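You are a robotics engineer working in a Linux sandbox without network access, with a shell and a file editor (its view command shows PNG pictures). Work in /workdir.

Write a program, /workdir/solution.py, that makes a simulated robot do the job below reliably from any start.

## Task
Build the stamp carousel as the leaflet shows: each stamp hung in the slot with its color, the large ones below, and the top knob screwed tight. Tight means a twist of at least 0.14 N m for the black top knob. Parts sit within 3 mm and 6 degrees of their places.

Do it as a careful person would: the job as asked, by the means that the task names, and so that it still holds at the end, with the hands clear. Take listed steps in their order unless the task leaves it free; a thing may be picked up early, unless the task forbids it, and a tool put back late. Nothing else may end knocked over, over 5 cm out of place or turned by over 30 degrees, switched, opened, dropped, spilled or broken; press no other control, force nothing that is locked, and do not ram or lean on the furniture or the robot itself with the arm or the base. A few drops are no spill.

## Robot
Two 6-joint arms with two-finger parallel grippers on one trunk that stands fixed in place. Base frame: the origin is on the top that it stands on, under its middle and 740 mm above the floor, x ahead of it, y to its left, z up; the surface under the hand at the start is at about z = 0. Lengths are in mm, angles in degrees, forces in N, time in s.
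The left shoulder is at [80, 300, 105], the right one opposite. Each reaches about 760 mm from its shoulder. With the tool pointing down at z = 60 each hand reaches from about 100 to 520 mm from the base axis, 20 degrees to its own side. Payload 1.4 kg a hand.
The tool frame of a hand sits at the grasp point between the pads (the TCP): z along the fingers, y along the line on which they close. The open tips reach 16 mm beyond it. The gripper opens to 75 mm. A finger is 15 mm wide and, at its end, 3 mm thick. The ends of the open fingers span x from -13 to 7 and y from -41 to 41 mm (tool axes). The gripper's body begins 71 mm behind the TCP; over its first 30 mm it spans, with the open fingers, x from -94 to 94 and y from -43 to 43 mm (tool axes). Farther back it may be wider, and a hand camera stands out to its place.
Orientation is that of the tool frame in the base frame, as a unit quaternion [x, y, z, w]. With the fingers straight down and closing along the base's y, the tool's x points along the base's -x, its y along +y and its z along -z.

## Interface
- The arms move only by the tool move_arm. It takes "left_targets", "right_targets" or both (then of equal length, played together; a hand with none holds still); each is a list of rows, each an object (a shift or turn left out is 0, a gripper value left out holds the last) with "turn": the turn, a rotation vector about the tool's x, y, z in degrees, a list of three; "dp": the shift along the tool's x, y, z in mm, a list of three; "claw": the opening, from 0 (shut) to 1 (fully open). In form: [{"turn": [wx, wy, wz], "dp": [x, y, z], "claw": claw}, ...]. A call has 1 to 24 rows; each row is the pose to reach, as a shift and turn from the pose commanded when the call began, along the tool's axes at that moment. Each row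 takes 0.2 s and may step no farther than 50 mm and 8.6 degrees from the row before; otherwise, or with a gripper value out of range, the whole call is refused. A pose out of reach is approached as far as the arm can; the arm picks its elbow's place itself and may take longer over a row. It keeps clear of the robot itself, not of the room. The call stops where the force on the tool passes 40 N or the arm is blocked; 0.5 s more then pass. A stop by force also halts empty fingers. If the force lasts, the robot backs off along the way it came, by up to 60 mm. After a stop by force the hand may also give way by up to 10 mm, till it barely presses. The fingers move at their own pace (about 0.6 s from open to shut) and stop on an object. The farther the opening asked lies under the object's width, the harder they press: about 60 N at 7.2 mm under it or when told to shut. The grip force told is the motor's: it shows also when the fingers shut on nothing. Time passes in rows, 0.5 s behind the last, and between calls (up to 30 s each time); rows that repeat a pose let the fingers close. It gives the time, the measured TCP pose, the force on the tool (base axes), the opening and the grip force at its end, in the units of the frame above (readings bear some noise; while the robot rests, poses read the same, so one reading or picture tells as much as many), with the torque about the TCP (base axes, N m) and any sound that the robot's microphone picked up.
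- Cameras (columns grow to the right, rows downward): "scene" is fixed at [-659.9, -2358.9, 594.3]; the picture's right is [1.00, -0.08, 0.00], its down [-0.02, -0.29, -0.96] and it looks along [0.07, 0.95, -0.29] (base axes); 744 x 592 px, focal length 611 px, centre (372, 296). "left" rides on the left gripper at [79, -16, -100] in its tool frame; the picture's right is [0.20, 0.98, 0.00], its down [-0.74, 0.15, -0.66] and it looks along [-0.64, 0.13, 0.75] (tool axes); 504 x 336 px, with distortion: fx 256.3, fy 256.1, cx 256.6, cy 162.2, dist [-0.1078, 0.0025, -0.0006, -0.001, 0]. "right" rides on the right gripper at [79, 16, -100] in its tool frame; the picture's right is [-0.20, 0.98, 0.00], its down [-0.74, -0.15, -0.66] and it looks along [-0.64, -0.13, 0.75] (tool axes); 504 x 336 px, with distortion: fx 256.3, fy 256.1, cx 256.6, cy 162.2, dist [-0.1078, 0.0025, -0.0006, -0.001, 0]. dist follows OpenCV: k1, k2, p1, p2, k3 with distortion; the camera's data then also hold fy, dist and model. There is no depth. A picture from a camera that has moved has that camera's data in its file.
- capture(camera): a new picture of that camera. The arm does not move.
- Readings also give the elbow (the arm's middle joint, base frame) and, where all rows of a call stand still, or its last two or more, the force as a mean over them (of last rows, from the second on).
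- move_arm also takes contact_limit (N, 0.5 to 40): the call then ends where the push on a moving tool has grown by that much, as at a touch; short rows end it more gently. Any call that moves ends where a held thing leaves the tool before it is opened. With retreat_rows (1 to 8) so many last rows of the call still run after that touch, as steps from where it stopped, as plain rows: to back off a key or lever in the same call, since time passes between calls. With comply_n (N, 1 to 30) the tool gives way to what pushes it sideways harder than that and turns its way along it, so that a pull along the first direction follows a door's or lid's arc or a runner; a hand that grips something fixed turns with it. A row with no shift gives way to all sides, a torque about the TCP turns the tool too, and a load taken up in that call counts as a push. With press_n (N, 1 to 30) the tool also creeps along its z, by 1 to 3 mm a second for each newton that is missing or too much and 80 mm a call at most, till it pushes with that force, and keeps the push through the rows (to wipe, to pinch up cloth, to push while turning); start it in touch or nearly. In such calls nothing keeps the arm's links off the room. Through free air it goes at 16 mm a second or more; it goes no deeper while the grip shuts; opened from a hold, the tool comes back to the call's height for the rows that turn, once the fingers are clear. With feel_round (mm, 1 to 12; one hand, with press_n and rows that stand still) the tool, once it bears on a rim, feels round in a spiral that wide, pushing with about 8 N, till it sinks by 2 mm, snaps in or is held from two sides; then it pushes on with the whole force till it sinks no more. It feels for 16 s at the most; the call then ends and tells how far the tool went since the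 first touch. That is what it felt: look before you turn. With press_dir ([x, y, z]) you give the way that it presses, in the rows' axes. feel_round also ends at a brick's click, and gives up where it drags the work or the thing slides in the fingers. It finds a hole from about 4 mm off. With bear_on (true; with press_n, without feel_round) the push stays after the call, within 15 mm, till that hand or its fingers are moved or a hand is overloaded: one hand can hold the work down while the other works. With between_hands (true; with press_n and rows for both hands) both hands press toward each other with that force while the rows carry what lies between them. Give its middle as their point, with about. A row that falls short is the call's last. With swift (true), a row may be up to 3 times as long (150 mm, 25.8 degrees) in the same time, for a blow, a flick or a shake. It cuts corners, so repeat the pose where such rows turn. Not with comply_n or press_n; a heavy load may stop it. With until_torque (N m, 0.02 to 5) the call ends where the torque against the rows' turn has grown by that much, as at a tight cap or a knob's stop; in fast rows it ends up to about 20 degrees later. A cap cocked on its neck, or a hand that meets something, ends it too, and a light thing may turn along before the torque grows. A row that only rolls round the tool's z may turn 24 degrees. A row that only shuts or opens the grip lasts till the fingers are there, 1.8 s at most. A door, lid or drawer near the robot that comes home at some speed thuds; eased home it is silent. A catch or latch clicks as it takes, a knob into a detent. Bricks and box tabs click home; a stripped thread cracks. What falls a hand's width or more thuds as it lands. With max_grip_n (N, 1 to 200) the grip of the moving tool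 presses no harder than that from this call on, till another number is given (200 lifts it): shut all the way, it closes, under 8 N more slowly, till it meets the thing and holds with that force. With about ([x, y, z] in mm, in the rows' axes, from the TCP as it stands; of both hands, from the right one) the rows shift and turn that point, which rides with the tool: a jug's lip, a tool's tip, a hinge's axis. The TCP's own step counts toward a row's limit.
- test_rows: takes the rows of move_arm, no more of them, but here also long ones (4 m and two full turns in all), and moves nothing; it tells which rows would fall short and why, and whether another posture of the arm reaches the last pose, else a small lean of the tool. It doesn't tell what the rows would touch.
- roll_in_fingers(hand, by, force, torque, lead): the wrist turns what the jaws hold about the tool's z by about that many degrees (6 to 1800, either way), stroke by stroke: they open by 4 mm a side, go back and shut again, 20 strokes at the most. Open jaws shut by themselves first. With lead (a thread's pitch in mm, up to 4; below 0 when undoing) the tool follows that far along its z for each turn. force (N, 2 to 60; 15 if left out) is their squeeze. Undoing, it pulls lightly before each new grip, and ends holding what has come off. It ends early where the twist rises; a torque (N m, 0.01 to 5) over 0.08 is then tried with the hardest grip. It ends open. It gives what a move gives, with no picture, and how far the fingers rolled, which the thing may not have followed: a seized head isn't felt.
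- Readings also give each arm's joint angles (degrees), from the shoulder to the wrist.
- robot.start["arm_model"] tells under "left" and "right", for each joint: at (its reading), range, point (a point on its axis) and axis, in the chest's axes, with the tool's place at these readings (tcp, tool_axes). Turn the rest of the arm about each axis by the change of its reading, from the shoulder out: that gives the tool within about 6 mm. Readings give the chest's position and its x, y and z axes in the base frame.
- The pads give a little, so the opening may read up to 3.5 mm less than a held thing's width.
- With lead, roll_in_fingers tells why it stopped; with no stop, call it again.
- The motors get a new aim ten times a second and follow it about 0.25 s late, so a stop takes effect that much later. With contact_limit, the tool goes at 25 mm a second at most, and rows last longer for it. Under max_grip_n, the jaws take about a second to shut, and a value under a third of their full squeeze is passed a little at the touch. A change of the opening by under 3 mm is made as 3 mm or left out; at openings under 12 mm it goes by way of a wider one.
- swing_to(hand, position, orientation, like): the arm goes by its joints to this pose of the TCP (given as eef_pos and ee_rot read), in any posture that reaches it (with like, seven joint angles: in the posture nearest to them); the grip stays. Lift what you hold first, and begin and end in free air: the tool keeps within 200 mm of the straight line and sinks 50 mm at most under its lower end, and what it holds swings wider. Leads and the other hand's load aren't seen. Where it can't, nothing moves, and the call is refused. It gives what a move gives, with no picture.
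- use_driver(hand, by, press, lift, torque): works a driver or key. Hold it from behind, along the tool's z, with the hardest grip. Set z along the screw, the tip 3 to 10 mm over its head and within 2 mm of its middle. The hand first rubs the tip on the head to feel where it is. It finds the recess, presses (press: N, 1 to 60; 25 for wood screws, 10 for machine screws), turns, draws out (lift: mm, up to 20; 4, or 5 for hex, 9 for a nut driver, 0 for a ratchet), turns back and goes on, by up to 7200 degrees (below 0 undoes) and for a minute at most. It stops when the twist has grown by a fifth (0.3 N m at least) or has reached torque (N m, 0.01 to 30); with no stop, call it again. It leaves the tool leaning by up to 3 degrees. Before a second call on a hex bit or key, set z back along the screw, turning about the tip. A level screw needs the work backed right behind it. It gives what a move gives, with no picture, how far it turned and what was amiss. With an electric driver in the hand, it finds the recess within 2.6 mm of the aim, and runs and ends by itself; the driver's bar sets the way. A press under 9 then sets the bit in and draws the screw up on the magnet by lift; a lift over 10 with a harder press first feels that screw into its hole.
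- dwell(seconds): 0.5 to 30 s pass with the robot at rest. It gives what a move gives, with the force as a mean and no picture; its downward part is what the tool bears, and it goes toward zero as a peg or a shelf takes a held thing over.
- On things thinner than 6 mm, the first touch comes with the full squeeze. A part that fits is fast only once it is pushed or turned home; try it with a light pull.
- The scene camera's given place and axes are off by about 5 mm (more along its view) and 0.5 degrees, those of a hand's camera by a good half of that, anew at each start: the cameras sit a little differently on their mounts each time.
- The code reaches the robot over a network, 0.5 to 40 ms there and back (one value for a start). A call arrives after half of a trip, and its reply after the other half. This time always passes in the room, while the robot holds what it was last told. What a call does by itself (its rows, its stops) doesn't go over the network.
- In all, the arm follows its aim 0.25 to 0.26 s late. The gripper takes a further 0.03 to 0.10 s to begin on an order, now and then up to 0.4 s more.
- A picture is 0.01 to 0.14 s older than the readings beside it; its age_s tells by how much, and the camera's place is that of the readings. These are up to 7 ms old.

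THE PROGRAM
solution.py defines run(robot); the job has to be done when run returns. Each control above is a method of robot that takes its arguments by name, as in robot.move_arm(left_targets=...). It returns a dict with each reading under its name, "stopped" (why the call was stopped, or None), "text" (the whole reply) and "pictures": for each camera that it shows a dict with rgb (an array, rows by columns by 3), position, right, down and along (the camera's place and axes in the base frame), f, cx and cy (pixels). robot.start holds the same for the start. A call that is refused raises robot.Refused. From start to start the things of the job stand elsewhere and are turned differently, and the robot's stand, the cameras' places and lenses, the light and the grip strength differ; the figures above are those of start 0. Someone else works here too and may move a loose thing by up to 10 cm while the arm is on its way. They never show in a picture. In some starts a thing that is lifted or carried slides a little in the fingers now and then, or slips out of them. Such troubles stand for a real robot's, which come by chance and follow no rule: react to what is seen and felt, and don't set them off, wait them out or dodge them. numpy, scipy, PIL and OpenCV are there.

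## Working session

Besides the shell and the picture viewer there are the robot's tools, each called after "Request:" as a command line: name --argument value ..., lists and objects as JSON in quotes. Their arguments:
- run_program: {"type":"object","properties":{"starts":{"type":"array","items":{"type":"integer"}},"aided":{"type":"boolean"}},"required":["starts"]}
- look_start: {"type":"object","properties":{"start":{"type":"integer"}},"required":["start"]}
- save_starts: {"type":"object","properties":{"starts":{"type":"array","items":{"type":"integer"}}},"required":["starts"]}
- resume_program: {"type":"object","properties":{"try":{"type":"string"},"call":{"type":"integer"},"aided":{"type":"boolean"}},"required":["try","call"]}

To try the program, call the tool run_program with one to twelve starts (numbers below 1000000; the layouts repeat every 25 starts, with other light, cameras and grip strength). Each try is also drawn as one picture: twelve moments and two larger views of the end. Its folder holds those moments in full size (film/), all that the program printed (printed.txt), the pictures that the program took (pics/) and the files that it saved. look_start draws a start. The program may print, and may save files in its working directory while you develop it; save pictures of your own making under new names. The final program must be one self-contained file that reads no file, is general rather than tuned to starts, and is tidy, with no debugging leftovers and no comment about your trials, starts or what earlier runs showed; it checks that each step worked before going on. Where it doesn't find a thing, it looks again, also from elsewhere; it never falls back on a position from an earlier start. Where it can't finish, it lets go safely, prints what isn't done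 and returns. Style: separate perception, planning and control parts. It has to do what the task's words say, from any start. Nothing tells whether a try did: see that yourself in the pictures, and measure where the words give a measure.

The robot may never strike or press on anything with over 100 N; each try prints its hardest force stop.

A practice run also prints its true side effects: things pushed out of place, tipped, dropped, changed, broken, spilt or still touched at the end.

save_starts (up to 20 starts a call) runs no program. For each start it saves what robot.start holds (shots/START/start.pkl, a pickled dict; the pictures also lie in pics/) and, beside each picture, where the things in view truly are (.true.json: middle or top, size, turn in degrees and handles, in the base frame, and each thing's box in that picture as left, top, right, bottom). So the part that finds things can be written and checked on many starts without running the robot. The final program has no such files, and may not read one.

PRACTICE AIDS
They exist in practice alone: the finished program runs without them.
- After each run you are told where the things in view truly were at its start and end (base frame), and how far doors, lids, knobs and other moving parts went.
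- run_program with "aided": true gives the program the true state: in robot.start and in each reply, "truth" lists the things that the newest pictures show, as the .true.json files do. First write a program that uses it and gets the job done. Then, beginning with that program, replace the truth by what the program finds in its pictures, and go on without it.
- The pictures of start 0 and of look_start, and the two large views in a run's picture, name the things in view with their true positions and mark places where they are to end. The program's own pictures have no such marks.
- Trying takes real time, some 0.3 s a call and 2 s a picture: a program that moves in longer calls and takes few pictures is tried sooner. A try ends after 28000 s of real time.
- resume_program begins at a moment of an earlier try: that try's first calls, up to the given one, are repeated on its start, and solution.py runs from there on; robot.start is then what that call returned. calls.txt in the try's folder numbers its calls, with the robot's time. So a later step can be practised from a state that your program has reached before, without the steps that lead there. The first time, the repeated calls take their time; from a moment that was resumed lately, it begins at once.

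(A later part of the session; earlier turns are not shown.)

```bash
cd /workdir && cat src/a_geometry.py src/b_arm.py src/c_parts.py
```

```text
"""Builds the stamp carousel: sleeves, wheels, collar and knob on the post, each stamp in the slot of its color.

Perception fits models of the parts to the pictures of the hand cameras, and calibrates the arms on them.
Planning chooses the hand, grasp and route for the next step. Control carries the step out and checks it.
"""
import copy
import functools
import itertools
from contextlib import contextmanager, suppress
from dataclasses import dataclass, field, replace

import cv2
import numpy as np
from scipy.optimize import linear_sum_assignment
from scipy.spatial.transform import Rotation

# ======================================================================================
# Geometry. Lengths are in mm, angles in degrees; poses are 4 x 4 matrices (or stacks).
# ======================================================================================

RAD = np.pi / 180
UP = np.array([0.0, 0.0, 1.0])


def rot(axis, angle):
    """Rotation matrices about the axis 0, 1 or 2, for one angle or an array of them."""
    angle = np.asarray(angle, float) * RAD
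    i, j = (axis + 1) % 3, (axis + 2) % 3
    matrix = np.zeros(angle.shape + (3, 3))
    matrix[..., axis, axis] = 1
    matrix[..., i, i] = matrix[..., j, j] = np.cos(angle)
    matrix[..., j, i] = np.sin(angle)
    matrix[..., i, j] = -np.sin(angle)
    return matrix


def frame(rotation=np.eye(3), position=(0.0, 0.0, 0.0)):
    rotation, position = np.asarray(rotation, float), np.asarray(position, float)
    pose = np.zeros(np.broadcast_shapes(rotation.shape[:-2], position.shape[:-1]) + (4, 4))
    pose[..., :3, :3] = rotation
    pose[..., :3, 3] = position
    pose[..., 3, 3] = 1
    return pose


def standing(x, y, z=0.0, yaw=0.0):
    return frame(rot(2, yaw), np.stack(np.broadcast_arrays(x, y, z), -1))


def inverse(pose):
    back = np.swapaxes(pose[..., :3, :3], -1, -2)
    return frame(back, -(back @ pose[..., :3, 3:])[..., 0])


def apply(pose, points):
    """Points (n x 3) of a pose's frame in the parent frame, for each pose of a stack."""
    return np.asarray(points, float) @ np.swapaxes(pose[..., :3, :3], -1, -2) + pose[..., None, :3, 3]


def shifted(pose, shift):
    return frame(pose[..., :3, :3], pose[..., :3, 3] + shift)


def from_twist(twist):
    """The pose for a shift and a rotation vector, given as six numbers."""
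    return frame(Rotation.from_rotvec(twist[..., 3:], degrees=True).as_matrix(), twist[..., :3])


def to_twist(pose):
    return np.concatenate([pose[..., :3, 3], Rotation.from_matrix(pose[..., :3, :3]).as_rotvec(degrees=True)], -1)


def gap(a, b):
    """Distance and angle between two poses."""
    twist = to_twist(inverse(a) @ b)
    return np.linalg.norm(twist[:3]), np.linalg.norm(twist[3:])


def between(a, b, shares):
    """Poses on the straight way from a to b."""
    return a @ from_twist(np.outer(shares, to_twist(inverse(a) @ b)))


def heading(vector):
    return np.arctan2(vector[..., 1], vector[..., 0]) / RAD


def direction(angle):
    return rot(2, angle)[..., 0]


def yaw_of(pose):
    return heading(pose[..., :3, 0])


def lean_of(pose):
    return np.arccos(np.clip(pose[..., 2, 2], -1, 1)) / RAD


def wrap(angle, period=360):
    return (angle + period / 2) % period - period / 2


def unit(vectors):
    return vectors / np.maximum(np.linalg.norm(vectors, axis=-1, keepdims=True), 1e-9)


def circle(radius, z=0.0, count=32, centre=(0.0, 0.0)):
    return direction(np.arange(count) * 360 / count) * radius + [centre[0], centre[1], z]


def box(x, y, z):
    return np.array(list(itertools.product(x, y, z)), float)


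def column(points):
    """The upright cylinder (x, y, radius, bottom, top) around the points."""
    centre = (points.min(0) + points.max(0)) / 2
    return np.r_[centre[:2], np.linalg.norm(points[:, :2] - centre[:2], axis=1).max(),
                 points[:, 2].min(), points[:, 2].max()]


# ======================================================================================
# The arms. Joints are counted so that both arms are alike, each in the frame of its base.
# ======================================================================================

SIDES, OTHER = {"left": 1, "right": -1}, {"left": "right", "right": "left"}
JOINT_LOW = np.array([-148.0, -88.0, 2.0, -88.0, -88.0, -118.0])
JOINT_HIGH = np.array([148.0, 118.0, 175.0, 88.0, 88.0, 118.0])
JOINT_LEVERS = np.array([7, 7, 6, 4, 4, 2.5])
SHOULDER = np.array([20.0, 0.0, 105.0])
UPPER_ARM, FOREARM, FOREARM_BEND, WRIST = 264.0, 252.24, 13.76, 74.0
TOOL_OFFSET, WRIST_MOTOR = np.array([44.0, 0.0, 166.3]), np.array([-64.0, 0.0, -9.0])
FULL_OPENING, SHUT = 75.0, 3.0
# A finger, layer by layer in the tool's frame: z, its least x and its thickness.
FINGER = np.array([(-64, -56, 26), (-45, -58, 21.5), (-12, -29, 7.5), (1.5, -17, 5.2), (16, -3, 2.7)])
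FINGER_EDGE = 7.5


def arm_base(hand):
    return standing(60.0, 300.0 * SIDES[hand])


def parked(hand):
    return np.array([20.0 * SIDES[hand], -38, 100, 80, 0, 0])


def body_room(x, y, z):
    """The distance to the robot's fixed pieces: the arms' bases, and the mast with its stand."""
    def beyond(*axes):
        return np.sqrt(sum(np.maximum(axis, 0) ** 2 for axis in axes))

    base = arm_base("left")[:3, 3]
    return np.min([beyond(abs(x - base[0]) - 38, abs(abs(y) - base[1]) - 102, z - 68),
                   beyond(np.hypot(x, y) - 55, z - 75), beyond(np.hypot(x + 42, y) - 56)], 0)


def links(joints):
    """The shoulder, elbow, forearm's end, wrist and the motor that sticks out of it, and the pose of the tool."""
    q = np.moveaxis(np.asarray(joints, float), -1, 0)
    swivel = rot(2, q[0])
    palm = swivel @ rot(1, q[1] + q[2] + q[3])
    shoulder = swivel @ SHOULDER
    elbow = shoulder + (swivel @ rot(1, q[1]))[..., 2] * UPPER_ARM
    knuckle = elbow + (swivel @ rot(1, q[1] + q[2] - FOREARM_BEND))[..., 2] * FOREARM
    wrist = knuckle + palm[..., 2] * WRIST
    rotation = palm @ rot(0, q[4]) @ rot(2, q[5])
    return (np.stack([shoulder, elbow, knuckle, wrist, wrist + palm @ WRIST_MOTOR], -2),
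            frame(rotation, wrist + rotation @ TOOL_OFFSET))


def solve_joints(pose):
    """The joints for a pose of the tool, elbow up; NaN where the arm is too short."""
    wrist = pose[..., :3, 3] - pose[..., :3, :3] @ TOOL_OFFSET
    swivel = heading(wrist)
    turn = rot(2, -swivel) @ pose[..., :3, :3]
    pitch = np.arctan2(turn[..., 0, 2], turn[..., 2, 2]) / RAD % 360
    out = np.hypot(wrist[..., 0], wrist[..., 1]) - SHOULDER[0] - WRIST * np.sin(pitch * RAD)
    up = wrist[..., 2] - SHOULDER[2] - WRIST * np.cos(pitch * RAD)
    cosine = (out ** 2 + up ** 2 - UPPER_ARM ** 2 - FOREARM ** 2) / (2 * UPPER_ARM * FOREARM)
    bend = np.arccos(np.where(abs(cosine) < 1, cosine, np.nan))
    lift = (np.arctan2(out, up) - np.arctan2(FOREARM * np.sin(bend), UPPER_ARM + FOREARM * cosine)) / RAD
    elbow = bend / RAD + FOREARM_BEND
    sway = np.arcsin(np.clip(-turn[..., 1, 2], -1, 1)) / RAD
    roll = np.arctan2(turn[..., 1, 0], turn[..., 1, 1]) / RAD
    return np.stack([swivel, lift, elbow, pitch - lift - elbow, sway, roll], -1)


def joint_room(joints):
    """How far the joints are from their nearest limit; negative where there is no solution."""
    return np.nan_to_num(np.minimum(joints - JOINT_LOW, JOINT_HIGH - joints).min(-1), nan=-90)


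def gravity_load(joints, own=1.0, payload=0.0):
    """The torque in N m on each joint from the arm's own weight and from a payload in kg."""
    points, tool = links(joints)
    shoulder, elbow, knuckle, wrist = np.moveaxis(points, -2, 0)[:4]
    weights = [((shoulder + elbow) / 2, 1.2), ((elbow + knuckle) / 2, 1.0), (knuckle, 0.4), (wrist, 0.4),
               (wrist + 60 * tool[..., :3, 2], 0.6)]
    weights = [(centre, own * mass) for centre, mass in weights] + [(tool[..., :3, 3], payload)]
    pitch_axis = rot(2, joints[..., 0])[..., 1]
    sway_axis = np.cross(pitch_axis, wrist - knuckle) / WRIST
    load = np.zeros(joints.shape)
    for joint, pivot, axis, first in ((1, shoulder, pitch_axis, 0), (2, elbow, pitch_axis, 1),
                                      (3, knuckle, pitch_axis, 3), (4, wrist, sway_axis, 4)):
        moment = sum((centre - pivot) * mass for centre, mass in weights[first:]) * 9.81e-3
        load[..., joint] = moment[..., 0] * axis[..., 1] - moment[..., 1] * axis[..., 0]
    return load


def finger_hulls(opening):
    corners = np.array([corner for z, back, thick in FINGER for corner in
                        ((back, 0, z), (back, 3, z), (FINGER_EDGE, 0, z), (FINGER_EDGE, thick, z))])
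    return [(corners + [0, opening / 2, 0]) * [1, side, 1] for side in (-1, 1)]


def tool_pose(position, yaw, tilt):
    """The tool pointing down, then tilted toward the heading yaw; the jaws close level."""
    return frame(rot(2, yaw) @ rot(1, 180 - np.asarray(tilt, float)), position)


class ArmModel:
    """Where the tool and its camera truly are for given readings of the joints."""

    BASE, OFFSET, FLEX, PLAY, MOUNT = (slice(start, start + 6) for start in range(0, 30, 6))
    USUAL = np.r_[np.zeros(12), 0, 0.04, 0.04, 0.3, 0.75, 0, -0.18, -0.05, -0.05, -0.05, -0.14, -0.1, np.zeros(6)]
    SPREAD = np.r_[15, 10, 5, 1.5, 1.5, 0.01, 2, 2, 2, 4, 3, 3, 0.001, 0.03, 0.03, 0.3, 0.4, 0.001,
                   0.08, 0.06, 0.06, 0.08, 0.08, 0.08, 2.5, 2.5, 2.5, 0.4, 0.4, 0.4]

    def __init__(self, hand, errors=USUAL):
        self.hand = hand
        self.revise(errors)

    def revise(self, errors):
        side = SIDES[self.hand]
        axes = np.c_[[0.203 * side, 0.979, 0], [-0.739, 0.152 * side, -0.656], [-0.642, 0.134 * side, 0.755]]
        mount = frame(Rotation.from_matrix(axes).as_matrix(), [79, -16 * side, -100])
        self.errors = errors
        self.base = arm_base(self.hand) @ from_twist(errors[self.BASE])
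        self.mount = mount @ from_twist(errors[self.MOUNT])

    def _slip(self, joints, sense):
        errors = self.errors
        return errors[self.OFFSET] + errors[self.FLEX] * gravity_load(joints) + errors[self.PLAY] * sense

    def links(self, joints, sense=0.0):
        """sense is, for each joint, the way that its motor last pushed (-1 to 1)."""
        points, tool = links(joints + self._slip(joints, sense))
        return apply(self.base, points), self.base @ tool

    def tool(self, joints, sense=0.0):
        return self.links(joints, sense)[1]

    def camera(self, joints, sense=0.0):
        return self.tool(joints, sense) @ self.mount

    def hides(self, joints, point):
        """Whether a shoulder or upper arm, its own or the parked arm's, is between the camera and a point."""
        points, tool = self.links(joints)
        other = apply(arm_base(OTHER[self.hand]), links(parked(OTHER[self.hand]))[0])
        eye, shares = (tool @ self.mount)[..., None, :3, 3], np.array([[5, 0], [4, 1], [3, 2], [2, 3]]) / 5
        centres, ray = np.concatenate([shares @ arm[..., :2, :] - eye for arm in (points, other)], -2), point - eye
        share = np.clip(np.sum(centres * ray, -1) / np.sum(ray ** 2, -1), 0, 1)
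        return np.any(np.linalg.norm(centres - share[..., None] * ray, axis=-1) < [66, 48, 46, 46] * 2, -1)

    def joints(self, pose, sense=0.0):
        true = solve_joints(inverse(self.base) @ pose)
        return true - self._slip(true - self.errors[self.OFFSET], sense)


# ======================================================================================
# The kit. A part's frame is on its axis, in its underside, with z up.
# ======================================================================================

@dataclass
class Solid:
    """A convex piece of a part. One without paint only hides what is behind it."""
    points: np.ndarray
    paint: str

    def may_hide(self, other, eye):
        """Pieces are stacked along z, so the one on the eye's side of their border is in front."""
        low, high = self.points[:, 2].min(), self.points[:, 2].max()
        if low >= other.points[:, 2].max() - 0.01:
            return eye[2] > low
        return high <= other.points[:, 2].min() + 0.01 and eye[2] < high


@dataclass
class Mark:
    """An edge on a face: its points, the way out of its paint and the way the face looks."""
    points: np.ndarray
    outward: np.ndarray
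    facing: np.ndarray
    paint: str


@dataclass
class Shape:
    """What can be seen of a part, the middle of its most striking piece, and what else is in the way."""
    solids: list
    marks: list
    middle: float
    discs: list = field(default_factory=list)

    @property
    def bulk(self):
        return [solid.points for solid in self.solids] + self.discs

    @property
    def points(self):
        return np.concatenate(self.bulk)

    def cloud(self):
        """Points all through the part, near enough together to stand for it in tests of room."""
        points = np.concatenate([(share * hull[:, None] + (1 - share) * hull).reshape(-1, 3)
                                 for share in (1, 0.75, 0.5) for hull in self.bulk])
        return points[np.unique(points // max(9, self.radius / 5), axis=0, return_index=True)[1]]

    @property
    def radius(self):
        return np.linalg.norm(self.points[:, :2], axis=1).max()


def turned(paint, *rings, count=32):
    """A convex solid of revolution through the (radius, z) rings."""
    return Solid(np.concatenate([circle(radius, z, count) for radius, z in rings]), paint)


def ring(paint, radius, z, count=16, centre=(0.0, 0.0)):
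    return Mark(circle(radius, z, count, centre), circle(1, 0, count), np.tile(UP, (count, 1)), paint)


def face_mark(paint, points, outward, facing):
    return Mark(points, *(np.tile(np.array(way, float), (len(points), 1)) for way in (outward, facing)), paint)


NECK, RUBBER_TOP, BLOCK_TOP, FLARE_TOP = 4.2, 3.0, 15.15, 21.0
BORE, PLATE_TOP, HUB_RADIUS, HUB_TOP = 4.5, 4.0, 12.0, 30.0
SLOT_HALF_WIDTH, SLOT_DEPTH, SEAT_INSET, DOT_RADIUS, DOT_INSET = 5.25, 23.25, 18.0, 8.5, 40.5
FOOT_RADIUS, FOOT_TOP, POST_RADIUS, POST_TOP, KNOB_START, PITCH = 60.0, 18.0, 4.0, 208.0, 204.0, 1.25


def stamp_shape(half_length, half_width, head_radius, head_bottom, close=False):
    """A stamp with its label toward -y. Only close pictures tell the rubber and the label from the block."""
    def slab(paint, inset, *heights):
        return Solid(box(np.array([-1, 1]) * (half_length - 0.6 * inset), np.array([-1, 1]) * (half_width - inset),
                         heights), paint)

    top, end, face = head_bottom + 18.8, half_length - 1.65, [-half_width]
    handle = [turned("handle", (7.35, BLOCK_TOP), (NECK, FLARE_TOP)),
              turned("handle", (NECK, FLARE_TOP), (NECK, head_bottom)),
              turned("handle", (head_radius, head_bottom), (head_radius, top - 5.2),
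                     (0.78 * head_radius, top - 1.7), (0.65 * head_radius, top))]
    if not close:
        return Shape([slab("wood", 0, 0, BLOCK_TOP)] + handle, [], head_bottom + 8)
    along, upward = np.linspace(1.3 - end, end - 1.3, int(half_length)), np.linspace(5.5, 11, 5)
    label = [face_mark("label", points, outward, (0, -1, 0)) for points, outward in (
        (box(along, face, [13.0]), UP), (box(along, face, [3.9]), -UP),
        (box([end], face, upward), (1, 0, 0)), (box([-end], face, upward), (-1, 0, 0)))]
    return Shape([slab("rubber", 0.7, 0, RUBBER_TOP), slab("wood", 0, RUBBER_TOP, BLOCK_TOP)] + handle, label,
                 head_bottom + 8)


def wheel_shape(radius, slots):
    marks = [ring("bore", BORE, HUB_TOP), ring("plate", HUB_RADIUS, HUB_TOP, 24)]
    rim = direction(np.linspace(9, 360 / slots - 9, 12))
    flank = np.linspace(radius - SLOT_DEPTH + 5, radius - 7, 5)
    edges = np.concatenate([rim * radius, box(flank, [-SLOT_HALF_WIDTH], [0]), box(flank, [SLOT_HALF_WIDTH], [0]),
                            box([radius - SLOT_DEPTH], (-1.5, 0, 1.5), [0])]) + PLATE_TOP * UP
    outward = np.concatenate([rim, [[0, 1, 0]] * 5, [[0, -1, 0]] * 5, [[1, 0, 0]] * 3])
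    for turn in rot(2, np.arange(slots) * 360 / slots):
        marks.append(ring("dot", DOT_RADIUS, PLATE_TOP, 16, turn[:2, 0] * (radius - DOT_INSET)))
        marks.append(Mark(edges @ turn.T, outward @ turn.T, np.tile(UP, (len(edges), 1)), "plate"))
    plate = turned("", (radius, 0), (radius, PLATE_TOP), (0.7 * radius, 0), (0.4 * radius, 0)).points
    return Shape([turned("", (HUB_RADIUS, PLATE_TOP), (HUB_RADIUS, HUB_TOP - 0.1))], marks, PLATE_TOP, [plate])


def tube_shape(paint, radius, height):
    return Shape([turned(paint, (radius, 0), (radius, height))], [ring("bore", BORE, height)], 0.6 * height)


STAMPS = {"large stamp": (18.5, 10.15, 11.2, 43.7), "small stamp": (12.1, 8.1, 9.25, 37.7)}
WHEELS = {"large wheel": (88.0, 8), "small wheel": (70.0, 6)}
SHAPES = {**{kind: stamp_shape(*sizes) for kind, sizes in STAMPS.items()},
          **{kind: wheel_shape(*sizes) for kind, sizes in WHEELS.items()},
          "long sleeve": tube_shape("walnut", 11, 65), "short sleeve": tube_shape("walnut", 11, 45),
          "collar": tube_shape("brass", 14, 8),
          "knob": Shape([turned("black", (9, 0), (9, 15)), turned("black", (15, 15), (15, 26.3), (11.4, 29.3))], [], 22),
          "foot": Shape([turned("iron", (FOOT_RADIUS, 0), (FOOT_RADIUS, 8.4), (54, 10), (12, FOOT_TOP), count=64)],
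                        [], 8, [turned("", (POST_RADIUS, FOOT_TOP), (POST_RADIUS, POST_TOP)).points])}
CLOSE_SHAPES = {**SHAPES, **{kind: stamp_shape(*sizes, close=True) for kind, sizes in STAMPS.items()}}
COLORS = {"red": (178, 50, 43), "orange": (211, 110, 36), "yellow": (211, 175, 41), "green": (67, 139, 65),
          "blue": (56, 84, 182), "teal": (50, 165, 160), "purple": (112, 66, 158), "pink": (229, 146, 177),
          "black": (40, 40, 40)}
LARGE_COLORS = ("red", "orange", "yellow", "green", "blue", "teal", "purple", "pink")
SMALL_COLORS = ("red", "orange", "yellow", "green", "blue", "black")
PALETTES = {"large stamp": LARGE_COLORS, "large wheel": LARGE_COLORS,
            "small stamp": SMALL_COLORS, "small wheel": SMALL_COLORS}
COUNTS = {kind: len(PALETTES[kind]) if kind in STAMPS else 1 for kind in SHAPES}
# How far to the left of the post the neighbouring work ends.
OTHER_WORK = -378.0
# The leaflet: what goes on the post, in order, at which height, and which stamps a wheel carries.
SEATS = {"long sleeve": 18.0, "large wheel": 83.0, "short sleeve": 113.0, "small wheel": 158.0,
         "collar": 188.0, "knob": 196.0}
CARRIES = {"large wheel": "large stamp", "small wheel": "small stamp"}


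def toppled(kind, spin, balance):
    """A part on its side with its middle over the origin: turned by spin about its axis, then tipped
    until the point of its axis at the height balance is as low as it gets."""
    shape = SHAPES[kind]
    poses = frame(rot(1, np.arange(60, 120, 0.5)) @ rot(2, spin)) @ standing(0, 0, -shape.middle)
    poses = shifted(poses, -apply(poses, shape.points)[..., 2].min(1)[:, None] * UP)
    return poses[np.argmin(apply(poses, [balance * UP])[:, 0, 2])]


LYING = {**{kind: [toppled(kind, spin, 24) for spin in (0, 90)] for kind in STAMPS},
         **{kind: [toppled(kind, 0, 24)] for kind in ("long sleeve", "short sleeve")},
         "knob": [toppled("knob", 0, balance) for balance in (10, 20)] + [frame(rot(1, 180), 29.3 * UP)]}


def rests_of(kind):
    """The ways in which a part can rest on the table, the two upright ones first."""
    return [rest @ turn for rest in [np.eye(4), *LYING.get(kind, ())] for turn in standing(0, 0, 0, [0, 180])]


def slot_pose(wheel, angle, out=0.0, up=0.0):
    """A stamp in the frame of a wheel of this kind: in the slot at that angle, its label outward."""
    radius, head_bottom = WHEELS[wheel][0], STAMPS[CARRIES[wheel]][3]
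    return standing(0, 0, 0, angle) @ standing(radius - SEAT_INSET + out, 0, PLATE_TOP - head_bottom + up, 90)


def hung_shape(wheel, out=0.0, up=0.0):
    """A stamp at its slot, with the plate that hides some of it."""
    stamp = CLOSE_SHAPES[CARRIES[wheel]]
    plate = Solid(apply(inverse(slot_pose(wheel, 0, out, up)), SHAPES[wheel].discs[0]), "")
    return Shape(stamp.solids + [plate], stamp.marks, stamp.middle)
```

```bash
cd /workdir && cat src/g_space.py && cat src/m_job.py
```

```text
# ======================================================================================
# Planning: free space, routes and places to look from
# ======================================================================================

def balls(points, radius):
    return np.concatenate([points, np.broadcast_to(radius, points.shape[:-1])[..., None]], -1)


def hand_balls(hand, opening):
    """The fingers, gripper and camera as balls (x, y, z, radius) in the tool's frame."""
    pieces = [balls(box(np.linspace(-83, -3, 6), np.linspace(-40, 40, 6), [-73]), 12),
              balls(box((-69, -44, -19), (-26, 0, 26), [-102]), 27),
              balls(np.array([[22, 0, -116], [42, -5, -116], [62, -10, -116]]) * [1, SIDES[hand], 1], 14),
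              balls(np.array([[87, -17 * SIDES[hand], -110]]), 27)]
    for z in (14.5, 9, 2, -7, -18, -31, -45, -54):
        back, radius = np.interp(z, FINGER[:, 0], FINGER[:, 1]), np.interp(z, FINGER[:, 0], FINGER[:, 2]) / 2
        x = np.linspace(back + radius, FINGER_EDGE - radius, int((FINGER_EDGE - back) / (6 + radius)) + 1)
        pieces.append(balls(box(x, np.array([-1, 1]) * (opening / 2 + radius), [z]), radius))
    return np.concatenate(pieces)


def arm_balls(points):
    """Balls along the arm from the middle of the upper arm to the wrist's motor."""
    places = np.r_[0.5, 0.75, np.linspace(1, 2, 7), 2.5, 3, 4]
    return balls(np.maximum(1 - abs(places[:, None] - np.arange(5)), 0) @ points, 46)


def own_room(joints, hand):
    """The room between a hand and the base plates and upper arms, its own and the parked arm's.
    The robot stops the hand well short of them, at a room of about 7. The wrist also has to stay
    ahead of the axis on which the arm swivels, as the robot cannot steer it over that."""
    spheres = np.array([(-56, 0, -59, 67), (82, -18.5 * SIDES[hand], -120, 19), (-4.5, 52, -61, 20), (-4.5, -52, -61, 20),
                        (1, 41, -5, 13.5), (1, -41, -5, 13.5)])
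    points, tools = links(joints)
    centres = apply(tools, spheres[:, :3])
    other = OTHER[hand]
    plate, across, room = box([2], (-71, 71), [46]), (arm_base(other) - arm_base(hand))[:3, 3], []
    for start, end, radius in ((*plate, 37.5), (points[:, None, 0], points[:, None, 1], 46),
                               (*plate + across, 47), (*links(parked(other))[0][:2] + across, 52)):
        share = np.clip(np.sum((centres - start) * (end - start), -1) / np.sum((end - start) ** 2, -1), 0, 1)
        room.append(np.linalg.norm(centres - start - share[..., None] * (end - start), axis=-1) - spheres[:, 3] - radius)
    return np.minimum(7 + np.min(room, (0, 2)) / 2, np.sum(points[:, 3] * direction(joints[:, 0]), -1) - 30)


@dataclass
class Bench:
    """The bounds of the work: its sides, the leaflets that lean back from a line in front and end
    on the left, and the edge beyond which other work lies flat on the table to the right."""
    sides: tuple
    front: float = 540.0
    leaflets_end: float = np.inf
    other_work: float = -np.inf

    def room(self, x, y, z):
        ahead = np.maximum(0.88 * (self.front + 0.5 * z - x), y - self.leaflets_end)
        beside = np.minimum(y - self.sides[0], self.sides[1] - y)
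        return np.minimum(np.minimum(ahead, beside), np.maximum(y - self.other_work, z - 32))


class Space:
    """What an arm has to keep clear of: upright columns, the robot's body, the bench's bounds and a floor."""

    FAR, TIP_GRACE = 30.0, 11.0

    def __init__(self, model, columns, bench, floor=0.0):
        self.model, self.bench, self.floor = model, bench, floor
        self.columns = np.array(columns, np.float32)

    def around(self, spheres):
        """The clearance, up to FAR, of each set of balls in a stack."""
        x, y, z, radius = np.moveaxis(spheres.astype(np.float32), -1, 0)
        free = np.minimum((np.minimum(self.bench.room(x, y, z), body_room(x, y, z)) - radius).min(-1), self.FAR)
        low = np.stack([(axis - radius).min(-1) for axis in (x, y, z)], -1)[:, None] - self.FAR
        high = np.stack([(axis + radius).max(-1) for axis in (x, y, z)], -1)[:, None] + self.FAR
        cx, cy, size, bottom, top = self.columns.T
        close = np.all((low < np.c_[cx + size, cy + size, top]) & (high > np.c_[cx - size, cy - size, bottom]), -1)
        for index in np.flatnonzero(close.any(0)):
            near = close[:, index]
            beside = np.hypot(x[near] - cx[index], y[near] - cy[index]) - size[index]
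            beyond = np.maximum(bottom[index] - z[near], z[near] - top[index])
            distance = np.hypot(np.maximum(beside, 0), np.maximum(beyond, 0))
            distance += np.minimum(np.maximum(beside, beyond), 0) - radius[near]
            free[near] = np.minimum(free[near], distance.min(-1))
        return free

    def rooms(self, joints, opening, load=None):
        """For each setting of the joints: the room around the arm and the points that it carries,
        and their height. The fingertips count as higher than they are, as they have to reach down."""
        free, height = np.full((2, len(joints)), -99.0)
        local = hand_balls(self.model.hand, opening)
        valid = np.flatnonzero(joint_room(joints) > 0.5)
        for some in np.split(valid, np.arange(500, len(valid), 500)) if len(valid) else ():
            points, tools = self.model.links(joints[some])
            hand = balls(apply(tools, local[:, :3]), local[:, 3])
            height[some] = np.min(hand[..., 2] - local[:, 3] + self.TIP_GRACE * (local[:, 2] > -10), -1)
            free[some] = np.min([self.around(hand), self.around(arm_balls(points)),
                                 own_room(joints[some], self.model.hand)], 0)
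            if load is not None:
                carried = apply(tools, load)
                height[some] = np.minimum(height[some], carried[..., 2].min(-1))
                free[some] = np.minimum(free[some], self.around(balls(carried, 0)))
        return free, height

    def clearance(self, joints, opening):
        free, height = self.rooms(joints, opening)
        return np.minimum(free, height - self.floor)

    def costs(self, tools, opening):
        """For each sequence of tool poses: how awkward it is, and infinity where it is not possible."""
        joints = self.model.joints(tools)
        room = joint_ease(joints).min(-1)
        free = np.zeros(room.shape)
        free[room > 3] = self.clearance(joints[room > 3].reshape(-1, 6), opening).reshape(-1, tools.shape[-3]).min(1)
        costs = 7 * np.clip(1 - room / 15, 0, 1) ** 4 + 4 * np.clip(1 - free / 14, 0, 1) ** 2
        costs += np.sum((abs(joints[..., 4:]).max(-2) / [80, 160]) ** 2, -1)
        return np.where(free > 3, costs, np.inf)


def joint_ease(joints):
    """The joints' room to their limits, where a stretched elbow counts as a limit too."""
    return np.minimum(joint_room(joints), np.nan_to_num((joints[..., 2] - FOREARM_BEND) ** 2 / 60, nan=-90))


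def joint_line(start, goal):
    return np.linspace(start, goal, int(abs(goal - start) @ JOINT_LEVERS / 22) + 2)


def find_route(space, start, goal, opening, load=None, margin=22.0):
    """A clear path of the joints, or None. Trees grow from both ends, mostly upward, until they meet."""
    tightest, lowest = space.rooms(np.array([start, goal]), opening, load)
    places = links(np.array([start, goal]))[1][:, :3, 3]

    def farthest(a, b):
        """How far the line from a to b is clear. Near the ends, room and height need only grow."""
        line = joint_line(a, b)[1:]
        away = np.linalg.norm(links(line)[1][:, None, :3, 3] - places, axis=2)
        free, height = space.rooms(line, opening, load)
        clear = ((free >= np.minimum(margin, (tightest - 1.5 + 0.15 * away).min(1)))
                 & (height >= np.minimum(space.floor + margin, (lowest - 3 + 0.2 * away).min(1))))
        return b if clear.all() else line[clear.argmin() - 2] if clear.argmin() > 1 else None

    def grow(branches, target):
        branch = min(branches, key=lambda branch: np.linalg.norm((branch[-1] - target) * JOINT_LEVERS))
        tip = farthest(branch[-1], target)
        if tip is not None:
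            branches.append(branch + [tip])
        return tip

    def shortened(stops):
        stops = [a + (b - a) * share for a, b in zip(stops, stops[1:]) for share in (0, 0.33, 0.67)] + [goal]
        path, at = [start], 0
        while at < len(stops) - 1:
            at = next((to for to in range(len(stops) - 1, at, -1) if farthest(stops[at], stops[to]) is stops[to]), at + 1)
            path.extend(joint_line(path[-1], stops[at])[1:])
        return np.array(path[1:])

    chance, trees = np.random.default_rng(0), ([[start]], [[goal]])
    if farthest(start, goal) is goal:
        return joint_line(start, goal)[1:]
    for attempt in range(200):
        side = attempt % 2
        target = trees[side][chance.integers(len(trees[side]))][-1] + chance.uniform(8, 40) * chance.normal(
            [0, -0.7, -0.2, -0.3, 0, 0], [0.6, 0.6, 0.7, 0.6, 0.3, 0.4])
        tip = grow(trees[side], np.clip(target, JOINT_LOW + 4, JOINT_HIGH - 4))
        if tip is not None and grow(trees[1 - side], tip) is tip:
            return shortened(trees[0][-1] + trees[1][-1][-2::-1])
    return None


def high_lookouts():
    """Settings of the joints that hold the hand above the tallest thing of the kit."""
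    ahead = solve_joints(np.array([tool_pose((reach, 0, 265), 0, tilt)
                                   for reach, tilt in ((230, 29), (310, 29), (390, 33), (470, 47))]))
    turns = [(swivel, 0, 0, 0, sway, roll) for swivel in range(-90, 91, 15) for sway in (-25, 0, 25)
             for roll in (-110, -60, 0, 60, 110)]
    return (ahead[:, None] + np.array(turns)).reshape(-1, 6)


def choose_lookouts(space, view, points, need, most):
    """Lookouts that together show each point as often as is needed, and the need that is left."""
    settings = high_lookouts()
    settings = settings[space.clearance(settings, SHUT) > 22]
    quality = sight_quality(view, space.model.camera(settings), points)
    chosen = []
    while len(chosen) < most and len(settings):
        gains = np.minimum(quality, need).sum(1)
        best = gains.argmax()
        if gains[best] < 0.015 * len(points):
            break
        chosen.append(settings[best])
        need = np.maximum(need - quality[best], 0)
        quality[abs(settings - settings[best]).max(1) < 28] = 0
    return sorted(chosen, key=lambda joints: (joints[5], joints[0])), need


# ======================================================================================
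# The job
# ======================================================================================

class Unfinished(Exception):
    """The job cannot go on."""


class Job(Fitter):
    LOOSE_KINDS = [kind for kind in SHAPES if kind not in WHEELS and kind != "foot"]

    def __init__(self, robot):
        super().__init__(robot)
        self.lenses = {hand: self.look(arm, robot.start) for hand, arm in self.arms.items()}
        self.focus = None

    @property
    def stretch(self):
        """The range of y in which the kit may lie."""
        return self.scene.pose[1, 3] + np.array([-450, 560]) if self.scene.one("foot") else (-700, 1100)

    def raise_hands(self):
        for arm in self.arms.values():
            arm.synchronize()
            place = arm.pose[:3, 3]
            arm.slide(tool_pose([*place[:2], 265], heading(place - arm.model.base[:3, 3]), 33), speed=25, end="roughly")

    def look_over(self, hand, points, need, most):
        """Pictures from above that show the points as often as is needed, and the need that is left."""
        space, views = self.planner.space(hand, floor=POST_TOP + 7), []
        chosen, need = choose_lookouts(space, self.lenses[hand], points, need, most)
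        for joints in chosen:
            with suppress(Trouble):
                views.append(self.look_from(hand, space.model.tool(joints)))
        return views, need

    def look_round(self, views):
        """Adds pictures of the whole table from above, and finds the wheels and the foot on the way."""
        points = table_grid((20, 545), (-700, 1100), 26).reshape(-1, 3) + 20 * UP
        reach = {hand: np.linalg.norm(points - arm_base(hand)[:3, 3], axis=1) for hand in SIDES}
        needs = {hand: np.where(points[:, 1] * side > -60, 2.5, 1.0) * (reach[hand] > 70) * (reach[hand] < 740)
                 for hand, side in SIDES.items()}
        for hand in list(SIDES) * 3:
            need, (low, high) = needs[hand], self.stretch
            need *= (points[:, 1] > low) & (points[:, 1] < high)
            wheels = [wheel.centre for wheel in self.scene.parts if wheel.kind in WHEELS and wheel.resting]
            if hand not in self.planner.hands:
                need += sum(4.0 * (np.linalg.norm(points - wheel, axis=1) < 90) for wheel in wheels)
            new, needs[hand] = self.look_over(hand, points, need, 6)
            views += new
            self.scene.find_wheels(new)
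            self.scene.discover(views, ["foot"], self.stretch, 0.66)

    def find_missing(self, views):
        """Finds the parts in these pictures, with a close look wherever one may be."""
        visited = []
        for attempt in range(9):
            leads = self.scene.discover(views, self.LOOSE_KINDS, self.stretch, 0.7)
            leads = [lead for lead in leads if all(np.linalg.norm(lead - old) > 45 for old in visited)]
            if not self.scene.missing() or not leads:
                break
            visited.append(leads[0])
            for side in range(2):
                with suppress(Trouble):
                    views.append(self.look_closely(leads[0] + 30 * UP))
                    self.scene.review(views[-1])
        self.scene.discover(views, self.LOOSE_KINDS, self.stretch, 0.58)

    def survey(self, views):
        for attempt in range(2):
            self.look_round(views)
            if self.scene.one("foot"):
                self.find_missing(views)
            if not self.scene.missing():
                break
        if not all(self.scene.one(kind) for kind in ("foot", *WHEELS)):
            raise Unfinished("the foot and both wheels were not all found")
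        self.scene.read_colors(views)

    def begin(self):
        """Maps the table. The foot is found once more at the end, in all pictures and with both arms calibrated."""
        views = list(self.lenses.values())
        self.scene.find_wheels(views)
        self.raise_hands()
        self.survey(views)
        self.scene.refind(views, self.scene.one("foot"), 40, 0.8)

    def read_label(self, stamp):
        stamp.inspected += 1
        view = self.look_closely(stamp.pose[:3, 3] + 12 * UP, stamp.pose[:3, 1])
        self.confirm(view, stamp)

    def search(self, part):
        """Looks for a lost part around the place where it was last known: from above, closely, then everywhere."""
        centre, views = part.pose[:3, 3] * [1, 1, 0] + 20 * UP, []
        points = centre + table_grid((-150, 151), (-150, 151), 25).reshape(-1, 3)
        for hand in sorted(self.planner.hands, key=lambda hand: gap(arm_base(hand), part.pose)[0]):
            for view in self.look_over(hand, points, 2.5, 3)[0]:
                views.append(view)
                self.scene.review(view)
            if self.scene.refind(views, part, 220, 0.7):
                return
        for shift in [np.zeros(3)] * 2 + list(circle(110, count=5)):
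            with suppress(Trouble):
                views.append(self.look_closely(centre + shift))
                self.scene.review(views[-1])
                if self.scene.refind(views[-2:], part, 240, 0.66):
                    return
        self.look_round(views)
        if not self.scene.refind(views, part, 500, 0.66):
            part.abandoned = True
            raise Trouble(f"the {part} was not found")

    def advance(self, parts, plan):
        """Does the next thing that one of these parts needs; plan chooses among those on the table."""
        for held in filter(None, map(self.scene.held_by, self.arms.values())):
            step = plan([held]) if held in parts and not held.askew else Step(np.inf)
            return self.perform(step if step.cost < np.inf else self.planner.clear_away([held]))
        for part in parts:
            self.focus = part
            if part.lost:
                return self.search(part)
            if part.lying:
                parts, plan = [part], self.planner.clear_away
                break
            if not part.resting:
                return self.perform(self.planner.reseat(part)) if part.kind in STAMPS else self.inspect(part)
            if part.kind in STAMPS and part.label < 7 and part.inspected < 3:
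                return self.read_label(part)
        step = plan(parts)
        if step.cost == np.inf:
            step = self.planner.make_way(parts[0])
        if parts[0].lying and step.part in (None, parts[0]):
            step = self.planner.push(parts[0]) or step
        parts[0].abandoned = step.cost == np.inf
        return self.perform(step)

    def perform(self, step):
        if step.cost == np.inf:
            raise Trouble("no hand can do the next step")
        self.focus = step.part
        {"take": self.take, "push": self.push, "table": self.leave, "post": self.thread, "slot": self.hang,
         "turn": self.turn}[step.action](step)

    def persist(self, pending, act, patience):
        """Acts on the parts that pending lists until there are none, and tries again after trouble.
        A part that keeps giving trouble waits until the others have had their turn."""
        troubles = []
        for attempt in range(5 * patience):
            parts = [part for part in pending() if not part.abandoned]
            parts = [part for part in parts if troubles.count(part) < 6] or parts
            if not parts or len(troubles) > patience:
                return
            try:
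                act(parts)
            except Trouble as trouble:
                print(f"Trying again: {trouble}.")
                troubles.append(self.focus)
                self.planner.shun()
                for arm in self.arms.values():
                    self.notice_loss(arm)

    def make_room(self):
        """Moves what stands too near the post, before the large wheel comes over it."""
        def pending():
            return [part for part in self.scene.parts if not part.fitted and part.kind != "large wheel"
                    and (not part.resting or self.planner.in_the_way(part))]

        self.persist(pending, lambda parts: self.advance(parts[:1], self.planner.clear_away), 16)

    def look_along_rim(self, kind):
        """Checks each hanging stamp that can be seen from the side once more, now that it has its neighbors."""
        hung = [stamp for stamp in self.scene.all_of(kind) if stamp.fitted]
        for stamp in sorted(hung, key=lambda stamp: self.planner.slot_heading(stamp) % 360):
            with suppress(Trouble):
                self.check_hung(self.look_from(*self.planner.side_look(stamp)), stamp)

    def fit(self, kind, plan):
        def pending():
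            return [part for part in self.scene.all_of(kind) if not part.fitted]

        self.persist(pending, lambda parts: self.advance(parts, plan), 12 + 2 * COUNTS[kind])
        if kind in self.scene.missing():
            self.survey([])
        if kind in STAMPS:
            self.look_along_rim(kind)
        for part in pending():
            part.abandoned = False
        self.persist(pending, lambda parts: self.advance(parts, plan), 14)
        if kind in SEATS and (pending() or kind in self.scene.missing()):
            raise Unfinished(f"the {kind} could not be fitted")

    def build(self):
        self.begin()
        for kind in SEATS:
            if kind == "large wheel":
                self.make_room()
            self.fit(kind, self.planner.thread)
            if kind in CARRIES:
                self.fit(CARRIES[kind], self.planner.hang)
        knob = self.scene.one("knob")
        self.persist(lambda: [knob] * (not knob.tight),
                     lambda parts: self.tighten(knob) if knob.fitted else self.advance(parts, self.planner.thread), 12)

    def finish(self):
        """Puts down what is still held, clears the hands, and tells what is not done."""
        for arm in self.arms.values():
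            self.persist(lambda: [part for part in [self.scene.held_by(arm)] if part],
                         lambda parts: self.leave(self.planner.clear_away(parts)), 3)
        for arm in self.arms.values():
            with suppress(Trouble):
                self.park(arm)
        undone = [f"{part} not fitted" for part in self.scene.parts if not part.fitted]
        undone += [f"{kind} not found" for kind in self.scene.missing()]
        undone += ["knob not tight"] * (not any(part.tight for part in self.scene.parts))
        print("Not done: " + ", ".join(undone) + "." if undone else "The carousel is built and its knob is tight.")


def run(robot):
    job = Job(robot)
    try:
        job.build()
    except (Unfinished, Trouble) as reason:
        print(f"Stopping: {reason}.")
    job.finish()
```

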